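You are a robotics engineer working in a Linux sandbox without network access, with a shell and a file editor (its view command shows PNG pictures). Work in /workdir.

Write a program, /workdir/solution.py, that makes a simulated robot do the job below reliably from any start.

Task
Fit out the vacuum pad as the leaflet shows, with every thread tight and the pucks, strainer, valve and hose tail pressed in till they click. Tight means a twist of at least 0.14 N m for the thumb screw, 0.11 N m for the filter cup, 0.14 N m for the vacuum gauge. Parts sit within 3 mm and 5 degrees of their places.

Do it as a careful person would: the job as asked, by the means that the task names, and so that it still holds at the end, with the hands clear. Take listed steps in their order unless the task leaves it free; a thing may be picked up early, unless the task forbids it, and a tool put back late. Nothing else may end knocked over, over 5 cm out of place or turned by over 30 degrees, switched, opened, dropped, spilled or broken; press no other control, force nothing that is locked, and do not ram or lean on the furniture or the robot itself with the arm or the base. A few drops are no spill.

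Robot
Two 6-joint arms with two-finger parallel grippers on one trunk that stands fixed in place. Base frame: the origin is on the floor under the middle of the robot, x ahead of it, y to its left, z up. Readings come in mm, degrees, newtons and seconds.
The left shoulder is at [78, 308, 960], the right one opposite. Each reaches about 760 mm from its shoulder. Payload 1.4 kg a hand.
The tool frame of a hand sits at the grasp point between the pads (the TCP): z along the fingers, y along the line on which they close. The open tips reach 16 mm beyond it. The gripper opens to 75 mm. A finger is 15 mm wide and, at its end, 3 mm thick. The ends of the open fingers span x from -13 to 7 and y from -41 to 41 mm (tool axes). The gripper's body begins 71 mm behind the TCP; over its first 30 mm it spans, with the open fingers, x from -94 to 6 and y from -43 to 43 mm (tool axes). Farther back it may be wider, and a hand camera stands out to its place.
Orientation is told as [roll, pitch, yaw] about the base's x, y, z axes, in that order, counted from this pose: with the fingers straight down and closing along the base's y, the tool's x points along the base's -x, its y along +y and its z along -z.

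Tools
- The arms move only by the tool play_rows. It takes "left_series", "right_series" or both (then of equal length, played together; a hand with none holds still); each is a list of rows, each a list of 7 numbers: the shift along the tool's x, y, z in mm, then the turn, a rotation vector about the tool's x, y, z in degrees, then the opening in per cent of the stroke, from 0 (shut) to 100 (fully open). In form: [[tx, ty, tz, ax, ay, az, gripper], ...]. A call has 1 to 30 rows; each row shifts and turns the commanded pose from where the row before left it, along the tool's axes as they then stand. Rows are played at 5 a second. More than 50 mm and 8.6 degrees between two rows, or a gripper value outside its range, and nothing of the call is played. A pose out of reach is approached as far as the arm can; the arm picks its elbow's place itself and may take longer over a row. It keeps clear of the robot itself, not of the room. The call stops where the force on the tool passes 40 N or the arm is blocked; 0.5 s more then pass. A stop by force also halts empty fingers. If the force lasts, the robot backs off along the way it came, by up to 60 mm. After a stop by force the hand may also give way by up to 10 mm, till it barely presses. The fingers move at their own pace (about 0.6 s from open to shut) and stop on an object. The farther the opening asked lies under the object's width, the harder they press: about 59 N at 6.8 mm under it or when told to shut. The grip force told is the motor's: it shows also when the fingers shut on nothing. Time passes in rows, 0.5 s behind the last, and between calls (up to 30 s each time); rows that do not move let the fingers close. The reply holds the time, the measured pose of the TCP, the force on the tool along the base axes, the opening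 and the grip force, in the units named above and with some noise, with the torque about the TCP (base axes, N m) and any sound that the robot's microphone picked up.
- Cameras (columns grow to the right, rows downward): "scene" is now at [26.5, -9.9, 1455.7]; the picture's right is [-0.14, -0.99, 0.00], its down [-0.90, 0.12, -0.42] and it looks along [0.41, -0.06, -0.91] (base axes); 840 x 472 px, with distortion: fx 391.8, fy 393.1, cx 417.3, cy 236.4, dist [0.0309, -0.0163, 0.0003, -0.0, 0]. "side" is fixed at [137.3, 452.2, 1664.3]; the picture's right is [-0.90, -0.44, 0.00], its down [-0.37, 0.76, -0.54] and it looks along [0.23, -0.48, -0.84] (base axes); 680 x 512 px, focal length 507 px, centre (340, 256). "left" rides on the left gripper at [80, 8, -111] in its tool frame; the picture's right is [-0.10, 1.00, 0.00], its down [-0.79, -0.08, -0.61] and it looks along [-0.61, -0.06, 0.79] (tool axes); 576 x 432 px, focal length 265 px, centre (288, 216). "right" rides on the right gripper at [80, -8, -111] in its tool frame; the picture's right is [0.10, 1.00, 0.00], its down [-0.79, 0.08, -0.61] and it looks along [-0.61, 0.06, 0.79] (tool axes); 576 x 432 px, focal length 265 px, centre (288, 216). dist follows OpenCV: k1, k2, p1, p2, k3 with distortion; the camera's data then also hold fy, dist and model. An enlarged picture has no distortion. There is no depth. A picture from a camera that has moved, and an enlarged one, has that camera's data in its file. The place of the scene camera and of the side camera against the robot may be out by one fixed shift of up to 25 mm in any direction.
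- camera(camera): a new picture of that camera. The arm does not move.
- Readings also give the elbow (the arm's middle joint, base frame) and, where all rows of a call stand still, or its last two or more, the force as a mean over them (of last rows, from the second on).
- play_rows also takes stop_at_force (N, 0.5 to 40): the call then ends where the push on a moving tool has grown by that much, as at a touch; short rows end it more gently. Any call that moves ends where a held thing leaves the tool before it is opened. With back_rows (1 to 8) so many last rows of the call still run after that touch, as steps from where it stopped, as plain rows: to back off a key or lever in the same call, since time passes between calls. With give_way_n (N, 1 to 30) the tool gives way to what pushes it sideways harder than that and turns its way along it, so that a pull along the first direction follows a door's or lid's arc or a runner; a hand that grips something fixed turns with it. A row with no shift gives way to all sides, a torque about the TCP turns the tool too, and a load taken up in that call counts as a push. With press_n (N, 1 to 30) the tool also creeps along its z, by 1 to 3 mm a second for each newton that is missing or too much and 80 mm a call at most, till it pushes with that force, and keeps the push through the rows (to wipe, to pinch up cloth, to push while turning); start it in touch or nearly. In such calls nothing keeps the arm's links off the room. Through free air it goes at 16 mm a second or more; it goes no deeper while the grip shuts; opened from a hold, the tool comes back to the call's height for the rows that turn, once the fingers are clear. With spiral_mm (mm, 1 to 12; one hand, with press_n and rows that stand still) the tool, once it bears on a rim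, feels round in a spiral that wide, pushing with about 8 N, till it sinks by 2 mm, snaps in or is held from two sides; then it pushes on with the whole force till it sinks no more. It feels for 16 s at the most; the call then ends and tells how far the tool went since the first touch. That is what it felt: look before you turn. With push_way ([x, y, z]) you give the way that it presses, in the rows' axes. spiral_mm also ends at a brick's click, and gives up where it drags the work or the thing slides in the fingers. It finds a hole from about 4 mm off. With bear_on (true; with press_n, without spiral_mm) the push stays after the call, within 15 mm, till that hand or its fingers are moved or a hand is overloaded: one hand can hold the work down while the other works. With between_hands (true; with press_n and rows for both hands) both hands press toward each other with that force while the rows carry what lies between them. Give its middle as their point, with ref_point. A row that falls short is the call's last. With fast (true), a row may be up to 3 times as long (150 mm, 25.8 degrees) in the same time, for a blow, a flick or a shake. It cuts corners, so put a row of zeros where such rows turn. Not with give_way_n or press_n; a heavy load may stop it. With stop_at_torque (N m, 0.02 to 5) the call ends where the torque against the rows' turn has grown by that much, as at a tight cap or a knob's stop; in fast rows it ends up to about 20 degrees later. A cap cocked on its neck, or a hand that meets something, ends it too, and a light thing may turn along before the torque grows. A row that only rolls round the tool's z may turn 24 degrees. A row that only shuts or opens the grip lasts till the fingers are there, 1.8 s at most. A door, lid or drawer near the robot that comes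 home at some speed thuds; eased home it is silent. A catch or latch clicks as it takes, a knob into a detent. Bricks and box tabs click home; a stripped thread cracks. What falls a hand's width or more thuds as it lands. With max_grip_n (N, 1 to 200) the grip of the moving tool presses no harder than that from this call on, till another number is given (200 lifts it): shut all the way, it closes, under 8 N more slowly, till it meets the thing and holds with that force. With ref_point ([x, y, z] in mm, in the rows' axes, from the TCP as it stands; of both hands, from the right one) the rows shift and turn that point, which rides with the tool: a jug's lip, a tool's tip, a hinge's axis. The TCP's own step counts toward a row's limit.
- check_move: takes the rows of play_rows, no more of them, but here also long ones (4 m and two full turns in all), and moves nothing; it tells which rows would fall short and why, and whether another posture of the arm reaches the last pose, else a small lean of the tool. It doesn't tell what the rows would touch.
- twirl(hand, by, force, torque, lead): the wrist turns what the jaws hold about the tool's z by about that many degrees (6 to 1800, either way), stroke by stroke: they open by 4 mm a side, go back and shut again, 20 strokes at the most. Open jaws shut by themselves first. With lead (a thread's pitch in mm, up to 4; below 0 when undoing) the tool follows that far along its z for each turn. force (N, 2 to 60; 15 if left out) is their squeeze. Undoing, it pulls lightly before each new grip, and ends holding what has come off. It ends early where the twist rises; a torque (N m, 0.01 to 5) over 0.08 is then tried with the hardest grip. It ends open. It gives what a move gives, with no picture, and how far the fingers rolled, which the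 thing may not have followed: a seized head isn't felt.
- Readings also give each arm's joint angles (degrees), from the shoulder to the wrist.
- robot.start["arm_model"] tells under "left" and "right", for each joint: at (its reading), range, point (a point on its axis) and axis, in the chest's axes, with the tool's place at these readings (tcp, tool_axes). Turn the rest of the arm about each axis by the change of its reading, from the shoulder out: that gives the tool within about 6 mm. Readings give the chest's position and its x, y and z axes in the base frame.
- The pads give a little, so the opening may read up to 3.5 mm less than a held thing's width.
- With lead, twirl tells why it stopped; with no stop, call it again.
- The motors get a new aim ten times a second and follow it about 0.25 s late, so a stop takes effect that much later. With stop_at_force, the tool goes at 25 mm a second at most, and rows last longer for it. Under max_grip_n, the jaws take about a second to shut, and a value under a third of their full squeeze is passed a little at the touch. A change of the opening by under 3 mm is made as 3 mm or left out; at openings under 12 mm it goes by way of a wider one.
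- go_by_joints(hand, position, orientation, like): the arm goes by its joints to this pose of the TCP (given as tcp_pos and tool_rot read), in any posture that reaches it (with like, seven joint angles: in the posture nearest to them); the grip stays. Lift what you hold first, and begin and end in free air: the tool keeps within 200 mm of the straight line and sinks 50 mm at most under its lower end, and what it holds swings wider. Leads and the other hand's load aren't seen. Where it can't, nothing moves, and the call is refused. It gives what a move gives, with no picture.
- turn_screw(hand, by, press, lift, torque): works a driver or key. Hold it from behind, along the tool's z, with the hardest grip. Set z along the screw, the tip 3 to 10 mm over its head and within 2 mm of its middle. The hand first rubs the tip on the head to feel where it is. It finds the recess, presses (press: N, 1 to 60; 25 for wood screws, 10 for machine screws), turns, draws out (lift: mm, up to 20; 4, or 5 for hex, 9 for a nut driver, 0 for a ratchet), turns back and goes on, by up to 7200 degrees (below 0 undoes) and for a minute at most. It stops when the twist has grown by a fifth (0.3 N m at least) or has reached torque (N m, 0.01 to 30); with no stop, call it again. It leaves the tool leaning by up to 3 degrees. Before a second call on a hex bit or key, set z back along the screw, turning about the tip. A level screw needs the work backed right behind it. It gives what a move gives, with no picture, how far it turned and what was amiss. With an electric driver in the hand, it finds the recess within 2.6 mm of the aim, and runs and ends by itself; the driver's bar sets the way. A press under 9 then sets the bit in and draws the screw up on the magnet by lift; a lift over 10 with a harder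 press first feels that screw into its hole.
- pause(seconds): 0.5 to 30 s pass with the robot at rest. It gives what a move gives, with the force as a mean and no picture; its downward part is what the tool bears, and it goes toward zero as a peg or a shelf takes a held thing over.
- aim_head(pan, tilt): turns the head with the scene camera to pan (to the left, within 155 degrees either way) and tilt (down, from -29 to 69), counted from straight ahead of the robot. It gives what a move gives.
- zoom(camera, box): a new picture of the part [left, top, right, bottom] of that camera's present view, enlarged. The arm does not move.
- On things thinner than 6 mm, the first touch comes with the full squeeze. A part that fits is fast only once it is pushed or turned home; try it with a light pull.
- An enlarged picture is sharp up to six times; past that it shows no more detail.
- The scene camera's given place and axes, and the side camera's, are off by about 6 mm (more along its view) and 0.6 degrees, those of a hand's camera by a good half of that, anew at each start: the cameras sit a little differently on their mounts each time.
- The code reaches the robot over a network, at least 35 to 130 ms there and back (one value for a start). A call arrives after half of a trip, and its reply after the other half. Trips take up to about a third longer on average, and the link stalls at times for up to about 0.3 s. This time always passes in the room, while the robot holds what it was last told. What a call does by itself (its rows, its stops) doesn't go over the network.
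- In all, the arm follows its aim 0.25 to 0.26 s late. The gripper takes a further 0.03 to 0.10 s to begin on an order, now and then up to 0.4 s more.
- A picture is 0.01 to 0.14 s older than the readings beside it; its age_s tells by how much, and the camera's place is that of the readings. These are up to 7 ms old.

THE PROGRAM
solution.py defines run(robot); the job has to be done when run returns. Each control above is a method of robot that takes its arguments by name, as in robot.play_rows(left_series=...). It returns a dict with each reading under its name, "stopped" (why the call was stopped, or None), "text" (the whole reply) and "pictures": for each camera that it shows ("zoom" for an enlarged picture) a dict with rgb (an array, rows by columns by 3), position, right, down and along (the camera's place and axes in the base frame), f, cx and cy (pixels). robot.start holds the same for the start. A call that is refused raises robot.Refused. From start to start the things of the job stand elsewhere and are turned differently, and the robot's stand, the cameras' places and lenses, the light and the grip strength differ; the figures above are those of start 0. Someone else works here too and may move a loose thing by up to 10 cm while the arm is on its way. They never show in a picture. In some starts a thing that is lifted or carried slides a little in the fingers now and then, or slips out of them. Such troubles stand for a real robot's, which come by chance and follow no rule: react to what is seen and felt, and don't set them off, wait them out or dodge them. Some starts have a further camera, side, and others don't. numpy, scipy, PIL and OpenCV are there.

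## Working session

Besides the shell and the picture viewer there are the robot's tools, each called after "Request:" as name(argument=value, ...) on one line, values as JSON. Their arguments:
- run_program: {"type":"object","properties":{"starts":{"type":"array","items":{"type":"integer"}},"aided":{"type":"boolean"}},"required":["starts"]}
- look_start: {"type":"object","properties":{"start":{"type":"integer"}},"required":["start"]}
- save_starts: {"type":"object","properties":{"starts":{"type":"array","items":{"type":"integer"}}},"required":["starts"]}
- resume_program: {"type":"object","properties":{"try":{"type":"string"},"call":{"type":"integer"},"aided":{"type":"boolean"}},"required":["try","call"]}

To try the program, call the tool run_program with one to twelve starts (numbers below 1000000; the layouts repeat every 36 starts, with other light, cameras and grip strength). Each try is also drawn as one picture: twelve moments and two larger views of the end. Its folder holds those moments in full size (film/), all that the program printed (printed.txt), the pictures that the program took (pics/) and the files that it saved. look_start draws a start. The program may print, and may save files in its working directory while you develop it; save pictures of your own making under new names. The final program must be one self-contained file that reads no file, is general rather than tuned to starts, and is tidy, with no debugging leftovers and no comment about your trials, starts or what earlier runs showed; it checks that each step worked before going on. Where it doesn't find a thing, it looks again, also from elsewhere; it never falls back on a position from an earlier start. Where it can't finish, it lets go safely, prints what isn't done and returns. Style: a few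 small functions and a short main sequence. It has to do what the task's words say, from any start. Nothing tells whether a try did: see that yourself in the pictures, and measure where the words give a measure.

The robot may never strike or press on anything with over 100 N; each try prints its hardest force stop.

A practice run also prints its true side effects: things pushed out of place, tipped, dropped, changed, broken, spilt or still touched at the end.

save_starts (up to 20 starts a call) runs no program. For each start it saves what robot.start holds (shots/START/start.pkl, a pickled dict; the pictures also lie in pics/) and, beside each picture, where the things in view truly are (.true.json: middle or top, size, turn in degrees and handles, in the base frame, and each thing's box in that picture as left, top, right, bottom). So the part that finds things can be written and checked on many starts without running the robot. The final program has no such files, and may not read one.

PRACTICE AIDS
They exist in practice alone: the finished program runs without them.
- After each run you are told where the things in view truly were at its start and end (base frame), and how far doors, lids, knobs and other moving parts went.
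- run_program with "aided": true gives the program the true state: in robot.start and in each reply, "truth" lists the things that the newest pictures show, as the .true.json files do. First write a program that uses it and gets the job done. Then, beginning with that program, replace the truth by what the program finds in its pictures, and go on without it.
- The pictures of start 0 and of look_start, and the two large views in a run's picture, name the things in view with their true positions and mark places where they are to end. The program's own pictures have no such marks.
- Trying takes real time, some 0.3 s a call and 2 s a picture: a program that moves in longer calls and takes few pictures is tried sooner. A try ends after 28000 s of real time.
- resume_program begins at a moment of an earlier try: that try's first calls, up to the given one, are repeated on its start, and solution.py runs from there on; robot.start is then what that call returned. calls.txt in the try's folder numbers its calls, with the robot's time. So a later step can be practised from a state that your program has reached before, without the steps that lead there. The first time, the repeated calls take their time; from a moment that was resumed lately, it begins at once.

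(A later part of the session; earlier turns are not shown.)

```bash
cd /workdir && wc -l src/*.py && cat src/a_geometry.py src/b_shapes.py
```

```text
  121 src/a_geometry.py
  251 src/b_shapes.py
  222 src/c_vision.py
  162 src/d_survey.py
  240 src/e_arm.py
  161 src/f_plan.py
  241 src/g_bench.py
  372 src/h_skills.py
   78 src/i_main.py
 1848 total
import collections
import functools
import itertools

import cv2
import numpy as np
from numpy.linalg import inv, norm
from scipy.linalg import block_diag
from scipy.optimize import least_squares
from scipy.spatial import ConvexHull
from scipy.spatial.transform import Rotation


class Trouble(Exception):
    """A step did not go as planned."""


def note(*words):  # DEBUG
    print(*[round(float(w), 2) if isinstance(w, (float, np.floating)) else w for w in words], file=LOG[0], flush=True)  # DEBUG
LOG = [None]; PROBE = [lambda *a: None]  # DEBUG
def shot(*args, **options): SHOT[0](*args, **options)  # DEBUG
SHOT = [lambda *args, **options: None]  # DEBUG
# ---------------------------------------------------------------- geometry (mm, degrees)

X, Y, Z = np.eye(3)
DOWN = np.diag([-1.0, 1, -1])


def unit(v):
    return v / np.maximum(norm(v, axis=-1, keepdims=True), 1e-9)


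def pose(place=(0, 0, 0), axes=np.eye(3)):
    """Homogeneous transforms from places and rotation matrices; both may be stacks."""
    place = np.asarray(place, float)
    T = np.zeros(np.broadcast_shapes(place.shape[:-1], axes.shape[:-2]) + (4, 4))
    T[..., :3, :3], T[..., :3, 3], T[..., 3, 3] = axes, place, 1
    return T


def turn(axis, angle=1.0):
    """Rotation by angle * |axis| degrees about the axis."""
    vector = np.asarray(angle, float)[..., None] * axis
    axes = Rotation.from_rotvec(vector.reshape(-1, 3), degrees=True).as_matrix()
    return pose(axes=axes.reshape(vector.shape + (3,)))


def rotvec(T):
    return Rotation.from_matrix(T[..., :3, :3]).as_rotvec(degrees=True)


def step(v):
    """The transform of a shift v[:3] and a rotation vector v[3:]."""
    return pose(v[:3]) @ turn(v[3:])


def gap(A, B):
    """The step that leads from pose A to pose B, in the axes of A."""
    D = inv(A) @ B
    return np.concatenate([D[..., :3, 3], rotvec(D)], -1)


def carry(T, points):
    return points @ np.swapaxes(T[..., :3, :3], -1, -2) + (T[..., None, :3, 3] if T.ndim > 2 else T[:3, 3])


def angle_between(a, b):
    return np.degrees(np.arccos(np.clip((unit(a) * unit(b)).sum(-1), -1, 1)))


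def swing(a, b):
    """The shortest rotation that lays direction a on direction b."""
    return turn(unit(np.cross(a, b) + 1e-7 * np.cross(a, [0.6, 0.8, 0.1])), angle_between(a, b))


def about(point, T):
    """T applied about a point instead of the origin."""
    return pose(point) @ T @ pose(-np.asarray(point, float))


def ease(share):
    return (1 - np.cos(np.pi * share)) / 2


# ---------------------------------------------------------------- arm kinematics

SIDES = {"left": -1, "right": 1}
SHOULDER, UPPER, FORE, CRANK, WRIST, TOOL = 20, 264, 245, 60, 74, np.array([44, 0, 166.4])
LOWEST, HIGHEST = np.array([-148, -88, 22, -88, 2, -118]), np.array([173, 118, 175, 88, 178, 118])


def arm_base(side):
    return np.array([60.0, -300 * side, 960])


def forward(side, q):
    """Tool poses for joint angles q[..., 6]."""
    q = np.moveaxis(q, -1, 0)
    return (pose(arm_base(side)) @ turn(Z, side * q[0]) @ pose(SHOULDER * X) @ turn(Y, q[1]) @ pose(UPPER * Z)
            @ turn(Y, q[2]) @ pose([-CRANK, 0, FORE]) @ turn(Y, q[3]) @ pose(WRIST * Z)
            @ turn(X, side * (q[4] - 90)) @ turn(Z, side * q[5]) @ pose(TOOL))


def inverse(side, T, offsets=0):
    """Elbow-up joint angles for tool poses, and their margin to the joint limits (below 0: out of reach)."""
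    wrist = T[..., :3, 3] - T[..., :3, :3] @ TOOL - arm_base(side)
    heading = np.arctan2(wrist[..., 1], wrist[..., 0])
    M = (turn(Z, -np.degrees(heading)) @ T)[..., :3, :3]
    pitch = np.arctan2(M[..., 0, 2], M[..., 2, 2]) % (2 * np.pi)
    out = np.hypot(wrist[..., 0], wrist[..., 1]) - SHOULDER - WRIST * np.sin(pitch)
    up, fore = wrist[..., 2] - WRIST * np.cos(pitch), np.hypot(FORE, CRANK)
    stretch = (out ** 2 + up ** 2 - UPPER ** 2 - fore ** 2) / (2 * UPPER * fore)
    bend = np.arccos(np.clip(stretch, -1, 1))
    lean = np.arctan2(out, up) - np.arctan2(fore * np.sin(bend), UPPER + fore * np.cos(bend))
    elbow = bend + np.arctan2(CRANK, FORE)
    q = np.degrees(np.stack([side * heading, lean, elbow, pitch - lean - elbow,
                             np.pi / 2 - side * np.arcsin(np.clip(M[..., 1, 2], -1, 1)),
                             side * np.arctan2(M[..., 1, 0], M[..., 1, 1])], -1)) - offsets
    return q, np.minimum(q - LOWEST, HIGHEST - q).min(-1) - 100 * np.maximum(stretch - 1, 0)


# ---------------------------------------------------------------- shapes of the things

def box(material, xs, ys, zs):
    return material, np.array(list(itertools.product(xs, ys, zs)), float)


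def lathe(material, profile, at=np.eye(4), sides=32):
    """A convex piece turned about z from a profile of (radius, height) pairs."""
    around = turn(Z, np.arange(sides) * 360 / sides)[:, :3, 0]
    return material, carry(at, np.vstack([r * around + z * Z for r, z in profile]))


def drum(material, radius, low, high, chamfer=0.0, **options):
    profile = [(radius - chamfer, low), (radius, low + chamfer), (radius, high - chamfer), (radius - chamfer, high)]
    return lathe(material, sorted(set(profile)), **options)


def hole(material, x, y, z, radius):
    """A round mark on a level face; it runs clockwise, as the material lies outside."""
    return material, np.array([x, y, z]) + radius * turn(Z, np.arange(20) * -18)[:, :3, 0]


def frame(material, x, y, z, way):
    """A rectangular mark on a level face, with the material inside (way 1) or outside (way -1)."""
    return material, np.array([[x, y, z], [-x, y, z], [-x, -y, z], [x, -y, z]], float)[::way]


def skin(corners, spacing):
    """Points spread over the surface of a convex piece."""
    points = []
    for triangle in corners[ConvexHull(corners).simplices]:
        n = int(norm(triangle - np.roll(triangle, 1, 0), axis=1).max() / spacing) + 1
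        points += [np.array([i, j, n - i - j]) / n @ triangle for i in range(n + 1) for j in range(n + 1 - i)]
    points = np.vstack([corners, points])
    return points[np.unique(np.rint(points / spacing * 1.3), axis=0, return_index=True)[1]]


class Shape:
    """A rigid body made of convex pieces, with samples along its edges and marks."""

    def __init__(self, pieces, marks=(), spacing=1.5):
        self.pieces, self.planes, edges = pieces, [], []
        for material, corners in pieces:
            hull = ConvexHull(corners)
            self.planes.append(np.unique(hull.equations.round(5), axis=0))
            for face, others in enumerate(hull.neighbors):
                for k, other in enumerate(others):
                    a, b = hull.equations[[face, other], :3]
                    if face < other and a @ b < 0.9999:
                        edges.append((material, *corners[np.delete(hull.simplices[face], k)], a, b, a + b))
        for material, line in marks:
            edges += [(material, p, q, Z, Z, np.cross(q - p, Z)) for p, q in zip(line, np.roll(line, -1, 0))]
        material, start, end, face_a, face_b, outward = (np.array(column) for column in zip(*edges))
        length = norm(end - start, axis=1)
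        count = np.ceil(length / spacing).astype(int)
        edge, part = np.repeat(np.arange(len(count)), count), np.concatenate([(np.arange(n) + 0.5) / n for n in count])
        self.points = start[edge] + (end - start)[edge] * part[:, None]
        self.material, self.length = material[edge], (length / count)[edge]
        self.tangent, self.outward = unit(end - start)[edge], unit(outward)[edge]
        self.face_a, self.face_b = face_a[edge], face_b[edge]
        bend = (self.face_a * self.face_b).sum(1)
        self.drawn = (bend < 0.3) | (bend > 0.9999)
        self.rim = ~self.drawn & (bend < 0.75) & (np.maximum(abs(self.face_a[:, 2]), abs(self.face_b[:, 2])) > 0.99)
        self.holes = np.reshape([line.mean(0) for _, line in marks if len(line) > 4], (-1, 3))
        self.corners = np.vstack([corners for _, corners in pieces])
        self.middle = (self.corners.min(0) + self.corners.max(0)) / 2
        self.radius = norm(self.corners - self.middle, axis=1).max()
        self.skin = np.vstack([skin(corners, 5 * spacing) for _, corners in pieces])

    def blocks(self, points, eye):
        """Which of the points this shape hides from the eye (both in its own frame)."""
        hidden, ray = np.zeros(len(points), bool), eye - points
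        for (material, _), planes in zip(self.pieces, self.planes):
            if material != "clear":
                height, climb = points @ planes[:, :3].T + planes[:, 3] + 0.06, ray @ planes[:, :3].T
                cross = -height / np.where(climb == 0, 1e-9, climb)
                hidden |= np.where(climb < 0, cross, 0).max(1, initial=0) < np.where(climb < 0, 0.7, cross).min(1)
        return hidden


class Thing:
    def __init__(self, kind, T, shape=None):
        self.kind, self.T, self.shape = kind, T, shape or SHAPES[kind]

    def middle(self):
        return carry(self.T, self.shape.middle)

    def hides(self, points, eye):
        back = inv(self.T)
        return self.shape.blocks(carry(back, points), carry(back, eye))

    def outline(self, eye, others=(), rims=False):
        """Indices of the edge samples that show from the eye, with or without the soft rims of round faces."""
        shape, own_eye = self.shape, carry(inv(self.T), eye)
        a, b = (((own_eye - shape.points) * face).sum(1) > 0 for face in (shape.face_a, shape.face_b))
        index = np.flatnonzero((a != b) | (a & b & shape.drawn) | (rims & shape.rim & (a & b | (shape.material == "clear"))))
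        index = index[~shape.blocks(shape.points[index], own_eye)]
        for other in others:
            index = index[~other.hides(carry(self.T, shape.points[index]), eye)]
        return index


PUCK_HOLES = list(itertools.product((38, -38), (27, -27)))
BOARD = box("pine", (-140, 140), (-115, 115), (0, 18))
PLATE = box("metal", (-89.3, 89.3), (-74.7, 74.7), (-17, 0))
SIDEWAYS = pose([0, 0, 8.5]) @ turn(X, -90)
SHAPES = {
    "pad": Shape([PLATE, box("wood", (-106, 134), (-183, 87), (-37, -17))],
                 [frame("metal", 81.6, 66.6, 0, -1), frame("metal", 68.4, 53.4, 0, 1), hole("metal", 0, 0, 0, 6)]
                 + [hole("metal", x, y, 0, 3.3) for x, y in PUCK_HOLES]
                 + [hole("wood", 114, y, -17, 4.5) for y in (-50, 50)]
                 + [hole("wood", x, -145, -17, 3) for x in (-40, 40)], spacing=3),
    "plate": Shape([PLATE], spacing=8),
    "left board": Shape([BOARD], [hole("pine", -110, y, 18, 3.6) for y in (75, 25, -25, -75)]
                        + [hole("pine", x, -90, 18, 4.6) for x in (-20, 80)], spacing=4),
    "right board": Shape([BOARD, drum("beech", 3.5, 18, 29, at=pose([-11, 81, 0]), sides=8)],
                         [hole("pine", -110, y, 18, r) for y, r in ((80, 4.6), (25, 6.2), (-30, 3.3), (-85, 3.3))]
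                         + [hole("pine", x, 80, 18, 4.6) for x in (-60, 100)], spacing=4),
    "leaflet": Shape([("paper", carry(turn(Y, 29), box("paper", (0, 2), (-217, 217), (0, 302))[1])),
                      box("paper", (15, 190), (-217, 217), (0, 3))], spacing=8),
    "manifold": Shape([box("metal", (-82, 82), (-18, 18), (0, 24)), box("metal", (-55, 55), (-48, -18), (0, 6)),
                       drum("brass", 14, 24, 30, 0.8, at=pose(-28 * X)), drum("brass", 3.5, 30, 41, 0.8, at=pose(-28 * X)),
                       drum("brass", 7, 18, 34, at=SIDEWAYS, sides=6), drum("brass", 2.5, 34, 46, 0.6, at=SIDEWAYS)],
                      [hole("metal", x, 0, 24, 4.6) for x in (-67, 22, 66.5)] + [hole("metal", x, -36, 6, 3.8) for x in (-40, 40)],
                      spacing=2.5),
    "screw": Shape([drum("black", 11, 20, 32, 0.8), drum("black", 6.5, 0, 20), drum("steel", 2.5, -14, 0, 0.6)]),
    "puck": Shape([drum("blue", 10, 0, 8, 0.8), drum("blue", 3, -9, 0, 0.6)]),
    "strainer": Shape([drum("bronze", 9.5, 0, 7, 0.8), drum("bronze", 5.5, -9, 0, 0.6)]),
    "long strip": Shape([box("black", (-81, 81), (-6, 6), (-6.5, 6.5))], spacing=2),
    "short strip": Shape([box("black", (-53, 53), (-6, 6), (-6.5, 6.5))], spacing=2),
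    "fence": Shape([box("beech", (-70, 70), (-8, 8), (0, 36))]
                   + [drum("beech", 4, -12, 0, 0.6, at=pose(x * X)) for x in (-50, 50)], spacing=2),
    "cartridge": Shape([drum("cream", 9, 0, 24, 0.5)], [hole("cream", 0, 0, 24, 4)]),
    "cup": Shape([drum("clear", 18, 0, 40, 0.5)]),
    "gauge": Shape([drum("black", 21, 11, 30, 1.8), drum("brass", 7, 0, 11, sides=6), drum("brass", 4, -11, 0, 0.6)],
                   [hole("black", 0, 0, 30, 19.2), ("paper", hole("paper", 0, 0, 30, 19.2)[1][::-1])]),
    "hose tail": Shape([drum("brass", 7.5, 0, 14, 0.8), drum("brass", 4.2, 14, 32.5, 0.8), drum("brass", 4, -11, 0, 0.6)]),
    "valve": Shape([drum("red", 10, 18, 28, 1.2), drum("brass", 8, 0, 18, 0.6), drum("brass", 4, -11, 0, 0.6)]),
}

# how many there are, what gives them away, the size of such a patch, the quality of a sure match, tilts at which they lie
Part = collections.namedtuple("Part", "count clues patch sure rests")
PARTS = {
    "manifold": Part(1, ["brass"], 14, 0.62, []),
    "fence": Part(1, ["beech"], 30, 0.72, []),
    "puck": Part(4, ["blue"], 10, 0.7, [51, 90]),
    "valve": Part(1, ["red"], 8, 0.55, [80, 90]),
    "long strip": Part(2, ["black"], 10, 0.8, []),
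    "short strip": Part(2, ["black"], 10, 0.76, []),
    "gauge": Part(1, ["whiter", "black"], 30, 0.52, [54, 90]),
    "screw": Part(2, ["black"], 14, 0.62, [78, 90]),
    "strainer": Part(1, ["bronze"], 10, 0.72, [64, 90]),
    "hose tail": Part(1, ["brass"], 8, 0.62, [75, 90, 105]),
    "cartridge": Part(1, ["whiter"], 12, 0.6, [90]),
    "cup": Part(1, ["greener"], 30, 0.5, [90]),
}
WEIGHTS = {"manifold": 4.6}  # newtons

FINGER = [(16, -6, 3), (-12, -32, 7), (-42, -60, 17), (-58, -103, 22), (-71, -103, 22)]  # z, back edge, thickness


def finger_pieces(way, swell):
    rings = [box("dark", (back - swell, 6 + swell), (-way * swell / 2, way * (thick + swell)), (z,))[1] for z, back, thick in FINGER]
    return [("dark", np.vstack(pair)) for pair in zip(rings, rings[1:])]


FINGERS = {way: Shape(finger_pieces(way, 1.2), spacing=20) for way in (1, -1)}
PALM = [box("dark", (-106, 12), (-49, 49), (-121, -65)), box("dark", (-81, -7), (-38, 38), (-206, -109)),
        box("dark", (0, 108), (-30, 30), (-148, -100))]
FINGER_SKIN = np.vstack([skin(corners + [0, 0, extra], spacing)
                         for (_, corners), spacing, extra in zip(finger_pieces(1, 0), (6, 16, 30, 40), (0.7, 2, 5, 5))])
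PALM_SKIN = np.vstack([skin(corners, 36) for _, corners in PALM])


def hand_skin(*widths):
    """Points on a hand with its fingers at these widths, in the tool's frame."""
    return np.vstack([PALM_SKIN] + [(FINGER_SKIN + width / 2 * Y) * [1, way, 1] for width in widths for way in (1, -1)])


class Relief:
    """The height of the things over every square millimetre, also grown sideways by some margins."""

    CORNER, SIZE, MARGINS = np.array([0, -800]), np.array([1000, 1600]), (0, 1, 2, 4, 7)

    def __init__(self, things, table):
        self.table, height = table, np.full(self.SIZE, table, np.float32)
        height[:165] = 905  # the robot's stand
        self.holes = np.vstack([carry(thing.T, thing.shape.holes) for thing in things])
        for thing in things:
            for (_, corners), planes in zip(thing.shape.pieces, thing.shape.planes):
                corners = carry(thing.T, corners)[:, :2] - self.CORNER
                (x0, y0), (x1, y1) = np.clip([corners.min(0), corners.max(0) + 1], 0, self.SIZE).astype(int)
                planes = planes @ inv(thing.T)
                cells = np.mgrid[x0:x1, y0:y1].transpose(1, 2, 0) + self.CORNER
                rising = planes[:, 2] > -1e-3
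                levels = -(cells @ planes[:, :2].T + planes[:, 3]) / np.where(rising, planes[:, 2].clip(1e-3), planes[:, 2])
                top, bottom = levels[..., rising].min(-1), levels[..., ~rising].max(-1)
                height[x0:x1, y0:y1] = np.maximum(height[x0:x1, y0:y1], np.where(top > bottom, top, 0))
        discs = [cv2.getStructuringElement(cv2.MORPH_ELLIPSE, (2 * r + 1,) * 2) for r in self.MARGINS]
        self.heights = np.stack([cv2.dilate(height, disc) for disc in discs], -1)
        self.floor = cv2.erode(height, discs[2])

    def cells(self, points):
        return tuple(np.moveaxis(np.clip(np.rint(points[..., :2]).astype(int) - self.CORNER, 0, self.SIZE - 1), -1, 0))

    def under(self, points):
        return self.heights[self.cells(points)]

    def depth(self, points):
        """How deep points lie in the things, not counting those that just graze a side."""
        return self.floor[self.cells(points)] - points[..., 2]

    def rest(self, thing):
        """The pose in which a thing comes to rest when it is let down from about its present one."""
        T, points = thing.T, thing.shape.points[::2]
        if T[2, 2] > 0.9 and points[:, 2].min() < -8:
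            near_hole = norm(carry(T, points)[:, None, :2] - self.holes[:, :2], axis=2).min(1) < 9
            points = points[(points[:, 2] > -0.1) | ~near_hole]
        for reach in 4, 2, 0.7, 0.3:
            tilts = np.mgrid[-3:4, -3:4, :1].reshape(3, -1).T * reach
            poses = about(carry(T, thing.shape.middle), turn(tilts)) @ T
            lifts = self.depth(carry(poses, points)).max(1)
            best = (lifts + 0.04 * norm(tilts, axis=1)).argmin()
            T = pose(lifts[best] * Z) @ poses[best]
        return T

    def sink(self, poses, points, eye):
        """The poses, each moved along the eye's line of sight to the lowest place that is free for its points."""
        placed = carry(poses, points)
        rays = placed.mean(1) - eye
        heights = self.table + np.array([0, 6, 12, 18, 20, 28, 37, 50])[:, None] - placed[..., 2].min(1)
        shifts = rays * (heights / rays[:, 2])[..., None]
        buried = (self.depth(placed + shifts[:, :, None]) > 1.5).mean(-1)
        return pose(shifts[np.maximum(buried, 0.06).argmin(0), np.arange(len(poses))]) @ poses

    def bears(self, poses, points):
        """Whether, in each pose, the points rest on something on all sides of their middle."""
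        placed = carry(poses, points)
        touching = placed[..., 2] < self.under(placed)[..., 3] + 4
        spans = (placed - placed.mean(1, keepdims=True)) @ turn(Z, np.arange(0, 360, 30))[:, :3, 0].T
        return ((spans > -8) & touching[..., None]).any(1).all(1)

    def room(self, poses, points):
        """For each pose, how many of the margins its points keep; 0 is a collision."""
        kept = []
        for chunk in np.array_split(poses, len(poses) // 500 + 1):
            placed = carry(chunk, points)
            kept.append((placed[..., 2:] > self.under(placed)).all(1).sum(1))
        return np.concatenate(kept)
```

```bash
cd /workdir && cat src/c_vision.py src/d_survey.py
```

```text
# ---------------------------------------------------------------- fitting shapes to pictures

class View:
    """An undistorted picture with the pose and the lens of its camera."""

    def __init__(self, rgb, C, focal, centre, white=np.ones(3)):
        self.rgb, self.C, self.focal, self.centre, self.white = rgb, C, focal, centre, white
        self.eye, self.size = C[:3, 3], np.array(rgb.shape[1::-1])

    def project(self, points):
        local = (points - self.eye) @ self.C[:3, :3]
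        return local[..., :2] / np.maximum(local[..., 2:], 1) * self.focal + self.centre

    def ray(self, pixels):
        flat = (pixels - self.centre) / self.focal
        return np.concatenate([flat, np.ones_like(flat[..., :1])], -1) @ self.C[:3, :3].T

    def on_level(self, pixels, z):
        ray = self.ray(pixels)
        return self.eye + ray * (z - self.eye[2]) / np.minimum(ray[..., 2:], -1e-3)

    def scale(self, point):
        """Pixels per millimetre at a point."""
        return self.focal / max((point - self.eye) @ self.C[:3, 2], 1)

    def inside(self, pixels, rim=2):
        return ((pixels >= rim) & (pixels <= self.size - 1 - rim)).all(-1)

    def sample(self, pixels, image=None):
        grid = pixels.reshape(len(pixels), -1, 2).astype(np.float32)
        image = self.rgb if image is None else image
        values = cv2.remap(image, grid, None, cv2.INTER_LINEAR, borderMode=cv2.BORDER_REPLICATE)
        return values.reshape(pixels.shape[:-1] + image.shape[2:])

    def edges(self, thing, others=(), rims=False):
        """The visible edge samples of a thing: indices, points, pixels and outward normals in the picture."""
        index = thing.outline(self.eye, others, rims)
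        points, axes = carry(thing.T, thing.shape.points[index]), thing.T[:3, :3].T
        pixels = self.project(points)
        along = self.project(points + 0.1 * thing.shape.tangent[index] @ axes) - pixels
        outward = self.project(points + 0.1 * thing.shape.outward[index] @ axes) - pixels
        normals = unit(along[:, ::-1] * [1, -1])
        normals *= np.where((normals * outward).sum(1) < 0, -1, 1)[:, None]
        weights = thing.shape.length[index] * norm(along, axis=1) / (0.1 * self.scale(thing.middle()))
        return index, points, pixels, normals, weights


def view_of(picture, C=None):
    if C is None:
        axes = np.column_stack([picture["right"], picture["down"], picture["along"]])
        C = pose(picture["position"], Rotation.from_matrix(axes).as_matrix())
    rgb = cv2.GaussianBlur(picture["rgb"].astype(np.float32), (0, 0), 0.7)
    return View(rgb, C, picture["f"], np.array([picture["cx"], picture["cy"]]) - 0.5)


def nearest_edges(view, pixels, normals, reach):
    """Along each normal, the offset in pixels and the strength of the likeliest edge."""
    pitch = max(0.5, reach / 12)
    offsets = np.arange(-np.ceil(reach / pitch) - 3, np.ceil(reach / pitch) + 3.5) * pitch
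    line, across = pixels[:, None] + normals[:, None] * offsets[:, None], normals[:, None, ::-1] * [1, -1]
    profile = np.mean([view.sample(line + k * max(1, pitch) * across) for k in (-2, -1, 0, 1, 2)], 0)
    strength = norm(np.diff(np.log(profile + 25), axis=1), axis=2) / min(pitch, 1)
    slope = norm(np.diff((profile / 255) ** 2.2, axis=1), axis=2)
    offsets = (offsets[1:] + offsets[:-1]) / 2
    peak = (slope >= np.roll(slope, 1, 1)) & (slope >= np.roll(slope, -1, 1)) & (abs(offsets) <= reach)
    score = peak * np.sqrt(strength) * np.exp(-(offsets / reach) ** 2)
    rows, best = np.arange(len(pixels)), np.clip(score.argmax(1), 1, len(offsets) - 2)
    before, top, after = (slope[rows, best + k] for k in (-1, 0, 1))
    fine = np.clip(0.5 * (before - after) / np.minimum(before - 2 * top + after, -1e-9), -1, 1)
    return offsets[best] + fine * pitch, strength[rows, best] * (score[rows, best] > 0)


def edge_equations(view, thing, others, reach):
    """Rows (d pixel / d step of the thing about its middle), offsets and weights of its edges; reach in mm."""
    _, points, pixels, normals, lengths = view.edges(thing, others)
    seen = view.inside(pixels)
    points, pixels, normals, lengths = points[seen], pixels[seen], normals[seen], lengths[seen]
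    if not len(points):
        return np.zeros((0, 6)), np.zeros(0), np.zeros(0)
    scale = view.scale(thing.middle())
    offsets, strength = nearest_edges(view, pixels, normals, max(1.5, reach * scale))
    shift = np.stack([((view.project(points + 0.01 * e) - pixels) * normals).sum(1) * 100 for e in (X, Y, Z)], 1)
    rows = np.hstack([shift, np.radians(np.cross(points - thing.middle(), shift))])
    return rows / scale, offsets / scale, np.clip(strength / 0.08, 0, 1) ** 2 * lengths


def fit(thing, view, others, spread, axes=np.eye(3)):
    """Pull the thing's pose onto the edges in the view; spread says how far (mm, degrees) it may be out on the axes.

    A seventh unknown is the amount by which blur makes its outline swell."""
    scaled = block_diag(axes, axes, 1) / np.append(np.repeat(spread, 6 // len(spread)), 0.2)
    prior, total = scaled @ scaled.T, np.zeros(7)
    for reach in 2.5, 1.5, 1, 0.6, 0.5:
        rows, offsets, weights = edge_equations(view, thing, others, reach)
        rows, change = np.column_stack([rows, np.ones(len(rows))]), np.zeros(7)
        for _ in range(6):
            agree = 1 / (1 + ((offsets - rows @ change) / (reach / 3)) ** 2)
            weighted = rows.T * (weights * agree ** 2 / max(reach / 2, 0.4) ** 2 / 5)
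            change = np.linalg.solve(weighted @ rows + prior, weighted @ offsets - prior @ total)
        total[:6] += change[:6]
        thing.T = pose(change[:3]) @ about(thing.middle(), turn(change[3:6])) @ thing.T


def tones(view, rgb=None):
    """Log brightness, warmth and greenness against the view's white; woods have next to no greenness."""
    logs = np.log(((view.rgb if rgb is None else rgb) + 6) / (view.white + 6)).astype(np.float32)
    return logs @ np.float32([[1 / 3, 1, -1], [1 / 3, 0, 1.62], [1 / 3, -1, -0.62]])


COLOURS = {  # ranges of brightness, warmth and greenness
    "metal": [(-0.6, 0.5), (-0.06, 0.08), (-0.04, 0.04)], "steel": [(-0.9, 0.5), (-0.1, 0.25), (-0.05, 0.06)],
    "wood": [(-1.4, -0.2), (0.45, 0.72), (-0.08, 0.05)], "pine": [(-1.0, 0.1), (0.3, 0.5), (-0.01, 0.14)],
    "beech": [(-1.4, -0.1), (0.74, 1.05), (-0.08, 0.08)], "bronze": [(-1.9, -0.3), (1.08, 2), (-0.15, 0.1)],
    "brass": [(-1.8, 0.2), (0.6, 2), (0.2, 0.9)], "cream": [(-0.7, 0.6), (0, 0.5), (0, 0.16)],
    "black": [(-3.5, -1.3), (-0.15, 0.4), (-0.08, 0.08)], "dark": [(-3.5, -1.0), (-0.2, 0.3), (-0.1, 0.1)],
    "blue": [(-2.2, 0), (-2.5, -0.65), (0.1, 1.2)], "red": [(-2.2, 0), (0.5, 2.5), (-2.5, -0.5)],
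    "clear": [(-2, 0.3), (-0.2, 0.55), (0.02, 0.3)], "paper": [(-0.45, 0.5), (-0.05, 0.15), (-0.04, 0.06)],
}


def likeness(tone, material):
    """From 0 to 1, how much the tones look like the material."""
    low, high = np.array(COLOURS[material], np.float32).T
    return np.exp(-(tone - tone.clip(low, high)) ** 2 @ np.float32([0.2, 0.06, 0.02]) ** -2)


def patch(view, point, half, pitch):
    """A square view about the point, half mm to each side and with pitch mm to a pixel; from close by it is level."""
    size, sight = 2 * int(half / pitch) + 1, point - view.eye
    axis = -Z if norm(sight) < 2 * half else unit(sight)
    C = about(view.eye, swing(view.C[:3, 2], axis)) @ view.C
    small = View(np.zeros((size, size, 3)), C, sight @ axis / pitch, np.zeros(2), view.white)
    small.centre = size // 2 - small.project(point)
    pixels = view.project(small.eye + sight @ axis * small.ray(np.mgrid[:size, :size].T))
    spots = 0.3 * pitch * view.focal / norm(sight) * np.array([[1, 1], [1, -1], [-1, 1], [-1, -1]])
    small.rgb = np.mean([view.sample(pixels + spot) for spot in spots], 0)
    return small, view.inside(pixels)


def cover(view, things, grow):
    """A mask of the pixels that the things cover, grown by some millimetres."""
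    mask = np.zeros(view.rgb.shape[:2], np.uint8)
    for thing in things:
        for _, corners in thing.shape.pieces:
            line = cv2.convexHull(np.rint(view.project(carry(thing.T, corners))).astype(np.int32))
            cv2.fillConvexPoly(mask, line, 1)
            cv2.polylines(mask, [line], True, 1, int(2 * grow * view.scale(thing.middle())) + 1)
    return mask > 0


class Matcher:
    """Scores poses of a shape near a point by the edges and colours that a view shows along its outline."""

    def __init__(self, view, shape, point, radius, taken=()):
        pitch = max(shape.radius / 150, radius / 40, 0.5)
        self.view, valid = patch(view, point, 1.3 * shape.radius + radius + 15, pitch)
        self.span, self.materials = int(radius / pitch), sorted(set(shape.material))
        logs = cv2.GaussianBlur(np.log(self.view.rgb + 25), (0, 0), 0.7)
        slope_u, slope_v = cv2.Sobel(logs, -1, 1, 0) / 8, cv2.Sobel(logs, -1, 0, 1) / 8
        steep, square = np.sqrt((slope_u ** 2 + slope_v ** 2).sum(2)) + 1e-6, np.ones((3, 3))
        crest = (steep / cv2.dilate(steep, square)) ** 4 * (1 - np.exp(-(steep / 0.03) ** 2))
        tone, free = tones(self.view), ~cover(self.view, taken, 0)
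        alike = [likeness(tone, material) * free for material in self.materials]
        self.answers = np.zeros((len(alike), 16) + valid.shape, np.float32)
        for k, way in enumerate(turn(Z, np.arange(16) * 22.5)[:, :2, 0].astype(np.float32)):
            edge = crest * (((way[0] * slope_u + way[1] * slope_v) ** 2).sum(2) / steep ** 2) ** 3
            edge = cv2.GaussianBlur(cv2.dilate(edge, square), (0, 0), 0.8)
            for m, colour in enumerate(alike):
                within = np.roll(colour, np.rint((1 + 1 / pitch) * way[::-1]).astype(int), (0, 1))
                self.answers[m, k] = np.where(valid, (0.2 + 0.8 * within) * (0.25 + 0.75 * edge) - 0.45, 0)

    def slide(self, thing, others, span):
        """Shift the thing to its best place across the view; sets its score and, from 0 to 1, its quality."""
        index, _, pixels, normals, weights = self.view.edges(thing, others, True)
        windows = np.lib.stride_tricks.sliding_window_view(self.answers, (2 * span + 1,) * 2, (2, 3))
        u, v = np.clip(np.rint(pixels).astype(int) - span, 0, windows.shape[2] - 1).T
        way = np.rint(np.arctan2(normals[:, 1], normals[:, 0]) / np.pi * 8).astype(int) % 16
        material = np.searchsorted(self.materials, thing.shape.material[index])
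        scores = np.tensordot(weights.astype(np.float32), windows[material, way, v, u], 1)
        middle, eye = thing.middle(), self.view.eye
        ray = self.view.ray(self.view.project(middle) + np.unravel_index(scores.argmax(), scores.shape)[::-1] - span)
        steep = self.view.C[2, 2] < -0.5
        thing.T = pose(eye + ray * ((middle - eye)[2] / ray[2] if steep else norm(middle - eye) / norm(ray)) - middle) @ thing.T
        thing.score, thing.quality = scores.max(), 0.45 + scores.max() / max(weights.sum(), 1)
        return thing


def locate(view, kind, poses, radius, others=(), spread=(10, 10), keep=3, taken=(), axes=np.eye(3)):
    """The thing that fits the view best, starting from the poses shifted by up to radius mm.

    The others may hide it, and the pixels of the things that are taken do not count for it."""
    things = [Thing(kind, T) for T in poses]
    matcher = Matcher(view, things[0].shape, np.mean([thing.middle() for thing in things], 0), radius, taken)
    for span in matcher.span, matcher.span // 4:
        things = sorted((matcher.slide(thing, others, span) for thing in things), key=lambda thing: -thing.score)[:4 * keep]
    for thing in things[:keep]:
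        fit(thing, view, others, spread, axes)
        matcher.slide(thing, others, 0)
    return max(things[:keep], key=lambda thing: thing.score)


def scatter(thing, view, angles, depth, count):
    """Poses around the thing's own: turned by up to the angles about x, y, z and moved along the line of sight."""
    spread = np.vstack([np.zeros(4), (np.arange(1, count)[:, None] * np.sqrt([2, 3, 5, 7])) % 1 * 2 - 1])
    middle = thing.middle()
    return pose(middle + spread[:, 3:] * depth * unit(middle - view.eye)) @ turn(spread[:, :3] * angles) @ pose(-middle) @ thing.T


def refine(view, thing, others=(), radius=6, angles=(2, 2, 2), depth=3, spread=(5, 5)):
    """A thing located again near its present pose."""
    return locate(view, thing.kind, scatter(thing, view, angles, depth, 16), radius, others, spread)


def search(view, thing, others, radius, angle=6):
    """A large thing located again, though it may be far out in place and in attitude."""
    found = locate(view, thing.kind, scatter(thing, view, angle, radius / 2, 60), radius, others, keep=6)
    for _ in range(2):
        again = locate(view, thing.kind, scatter(found, view, 3, 14, 24), 18, others, keep=4)
        found = max(found, again, key=lambda thing: thing.quality)
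    return found


# ---------------------------------------------------------------- the table as the head camera sees it

PAD_HEIGHT, BOARD_HEIGHT = 37, 18
SHARP = 1500  # focal length (pixels) of the enlarged view of the table


def match_pad(view, middle, half, yaws, pitch):
    """Best (score, pose) of a flat pattern of the pad, a bright plate on a warm board, around a point."""
    corner, best = np.array([-118, -195, 0]), (-1, None)
    pattern = np.zeros((264 // pitch, 294 // pitch, 2), np.float32)
    pattern[12 // pitch:252 // pitch, 12 // pitch:282 // pitch] = 0, 0.7
    pattern[24 // pitch:207 // pitch, 120 // pitch:270 // pitch] = 0.8, 0
    grid = np.mgrid[-half:half:pitch, -half:half:pitch, :1].transpose(1, 2, 3, 0)[:, :, 0]
    for yaw in yaws:
        points = carry(pose(middle) @ turn(Z, yaw), grid)
        tone = tones(view, view.sample(view.project(points)))
        scores = cv2.matchTemplate(tone[..., :2].copy(), pattern, cv2.TM_CCOEFF_NORMED)
        if scores.max() > best[0]:
            best = scores.max(), pose(points[np.unravel_index(scores.argmax(), scores.shape)]) @ turn(Z, yaw) @ pose(-corner)
    return best


def spot_pad(view, height=775):
    """A rough pose of the pad anywhere in the view."""
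    _, T = match_pad(view, view.on_level(view.centre, height), 600, range(0, 360, 8), 6)
    yaws = rotvec(T)[2] + np.arange(-6, 7, 1.5)
    score, T = max((match_pad(view, T[:3, 3] + rise * Z, 280, yaws, 3) for rise in (-20, 0, 20)), key=lambda found: found[0])
    if score < 0.6:
        raise Trouble("the pad is not to be seen")
    return T


def plate_white(view, T):
    """The colour of the bare plate, which serves as white."""
    rgb = view.sample(view.project(carry(T, np.mgrid[-60:61:6, -48:49:6, :1].reshape(3, -1).T)))
    return np.median(rgb[rgb[:, 2] >= np.percentile(rgb[:, 2], 40)], 0)


def stitch(tiles, overview, focal):
    """One large view from enlarged pictures of a camera, evened out to the overview's exposure."""
    corners = np.vstack([(np.array([[0, 0], tile.size - 1]) - tile.centre) / tile.focal for tile in tiles]) * focal
    low, size = np.floor(corners.min(0)), np.ceil(np.ptp(corners, axis=0)).astype(int)
    total, count = np.zeros((size[1], size[0], 3), np.float32), np.full((size[1], size[0], 1), 1e-6, np.float32)
    for tile in tiles:
        probe = np.mgrid[20:tile.size[0] - 20:8, 20:tile.size[1] - 20:8].T.reshape(-1, 2)
        gain = np.median((overview.sample(overview.project(tile.eye + 500 * tile.ray(probe))) + 1) / (tile.sample(probe) + 1), 0)
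        warp = np.column_stack([np.eye(2) * focal / tile.focal, -low - tile.centre * focal / tile.focal])
        weight = np.outer(*(np.minimum(np.arange(n), np.arange(n)[::-1]).clip(0, 20) ** 2 for n in tile.size[::-1]))
        layer = cv2.warpAffine(np.dstack([tile.rgb * gain * weight[..., None], weight]).astype(np.float32), warp, tuple(size))
        total += layer[..., :3]
        count += layer[..., 3:]
    return View(total / count, overview.C, focal, -low, overview.white)


def attitudes(kind, leaning=False):
    """The ways in which a kind of thing may lie, as rotations; a round one may also be leaning on something."""
    def product(yaws, *tilts):
        return (turn(Z, yaws)[:, None] @ np.array(tilts)).reshape(-1, 4, 4)

    if kind == "manifold":
        return product(np.arange(0, 360, 6), np.eye(4), *turn(turn(Z, np.arange(0, 360, 45))[:, :3, 0], 13))
    if kind == "fence":
        return product(np.arange(0, 180, 4), np.eye(4), turn(X, 90), turn(X, -90))
    if "strip" in kind:
        return product(np.arange(0, 180, 3), *turn(Y, [0, 14, -14, 30, -30]))
    return np.vstack([turn(Y, [0] if kind == "cup" else [0, 180]), product(np.arange(0, 360, 15), *turn(Y, PARTS[kind].rests))]
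                     + [product(np.arange(0, 360, 24), *turn(Y, [20, 38, 68, 112, 135, 158]))] * leaning)


def peaks(image, size, least):
    """Pixels at which the blurred image peaks, the highest first and at least size apart."""
    small = cv2.GaussianBlur(cv2.resize(image, None, fx=0.25, fy=0.25, interpolation=cv2.INTER_AREA), (0, 0), size / 12)
    while small.max() > least:
        row, column = np.unravel_index(small.argmax(), small.shape)
        yield np.array([column, row]) * 4 + 1.5
        cv2.circle(small, (int(column), int(row)), int(size / 2), 0, -1)


FLAT = (10, 10, 0.3, 0.05, 0.05, 3)  # how far a thing that stands flat on the table may be out


def find_fixture(view, kind, place, others):
    """A board or the leaflet near the place where it belongs."""
    poses = (pose(place + np.outer([-60, 0, 60], X))[:, None] @ turn(Z, np.arange(-6, 7, 2))).reshape(-1, 4, 4)
    rough = locate(view, kind, poses, 70, others, FLAT)
    return refine(view, rough, others, 10, (0, 0, 1.5), 0, FLAT)


def follow_flat(view, thing, others):
    """The pad or a board located again; it may have been slid over the table."""
    near = refine(view, thing, others, 8, (0, 0, 1), 0, FLAT)
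    far = refine(view, thing, others, 45 if near.quality > 0.55 else 110, (0, 0, 12), 0, FLAT)
    return max(near, refine(view, far, others, 8, (0, 0, 1), 0, FLAT), key=lambda seen: seen.score)


def clue_maps(view, scale):
    """For each clue to a part, from 0 to 1 how much each pixel shows it; scale in pixels to a millimetre."""
    tone, gain = tones(view), np.float32([50, 120, 400])
    small = cv2.resize(tone, None, fx=0.25 / scale, fy=0.25 / scale, interpolation=cv2.INTER_AREA)
    around = cv2.medianBlur(np.clip(small * gain + 128, 0, 255).astype(np.uint8), 21)
    bright, warm, green = np.moveaxis(tone - cv2.resize((around - np.float32(128)) / gain, tuple(view.size)), -1, 0)
    return {"whiter": np.clip((bright - warm / 2 - 0.2) / 0.3, 0, 1) * (tone[..., 1] < 0.33),
            "greener": np.clip((green - warm / 5) / 0.09, 0, 1) * (abs(bright) < 0.6),
            **{material: likeness(tone, material) for material in ("brass", "beech", "blue", "red", "black", "bronze")}}


def resting_poses(kind, point, relief, eye):
    """The poses in which a part may rest on the relief if the eye sees its middle at the point."""
    shape = SHAPES[kind]
    poses = relief.sink(pose(point) @ attitudes(kind) @ pose(-shape.middle), shape.skin, eye)
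    if "strip" in kind:
        borne = relief.bears(poses, shape.skin)
        poses = poses[borne] if borne.any() else poses
    if shape.corners[:, 2].min() > -8:
        return poses
    in_holder = relief.sink(poses[:1], shape.skin[shape.skin[:, 2] >= 0], eye)
    if kind == "fence":
        return np.vstack([poses, relief.sink(poses[::3], shape.skin[shape.skin[:, 2] >= 0], eye)])
    return np.vstack([in_holder, poses[1:]]) if norm(relief.holes - in_holder[0, :3, 3], axis=1).min() < 4 else poses


RESTING = (4, 4, 0.4, 0.5, 0.5, 10)  # how far a part may be from a pose in which it rests


def recognise(view, thing, others, relief):
    """How a part lies, by a close view; it is taken to rest on the relief unless the view clearly says otherwise."""
    kind, shape, guesses = thing.kind, thing.shape, []
    if shape.radius > 40:
        free = search(view, thing, others, 20, 10)
    else:
        poses = np.vstack([pose(thing.middle()) @ attitudes(kind, True) @ pose(-shape.middle), thing.T[None]])
        poses = (pose(np.outer([-6, 6], unit(thing.middle() - view.eye)))[:, None] @ poses).reshape(-1, 4, 4)
        free = refine(view, locate(view, kind, poses, 20, others, keep=6), others, 3, 8, 8, (8, 6))
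        guesses.append(locate(view, kind, resting_poses(kind, free.middle(), relief, view.eye), 4, others, RESTING, 5))
    resting = free
    for _ in range(2):
        resting = locate(view, kind, relief.rest(resting)[None], 8, others, RESTING, 1)
    resting = max([*guesses, resting], key=lambda seen: seen.quality)
    note(" rest/free", resting.quality, free.quality, angle_between(free.T[:3, 2], Z), free.middle() - resting.middle())  # DEBUG
    return resting if resting.quality > free.quality - 0.08 else free


def find_part(view, kind, clue, ground, relief, taken, doubted):
    """The best candidate for a part where a view shows its clue, or None; the relief is that of the ground."""
    shape, best = SHAPES[kind], None
    size = PARTS[kind].patch * view.scale(view.on_level(view.size / 2, relief.table))
    for _ in range(8):
        pixel = next(peaks(clue, size, 0.08), None)
        if pixel is None or best and best.quality > PARTS[kind].sure:
            break
        point = view.on_level(pixel, relief.table + 20)
        if shape.radius > 40:
            anchor, radius = (np.array([-28, 0, 30]), 16) if kind == "manifold" else (shape.middle, 0.8 * shape.radius)
            point = locate(view, kind, pose(point) @ attitudes(kind) @ pose(-anchor), radius, keep=5, taken=taken).middle()
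        thing = locate(view, kind, resting_poses(kind, point, relief, view.eye), 14, ground, (3, 4), 4, taken)
        doubts = sum(norm(other.middle() - thing.middle()) < 15 for other in doubted)
        thing.quality *= 0.85 ** doubts
        best = thing if best is None or thing.quality > best.quality else best
        clue = cv2.circle(clue * ~cover(view, [thing], 3), pixel.astype(int).tolist(), int(size), 0, -1)
    return best
```

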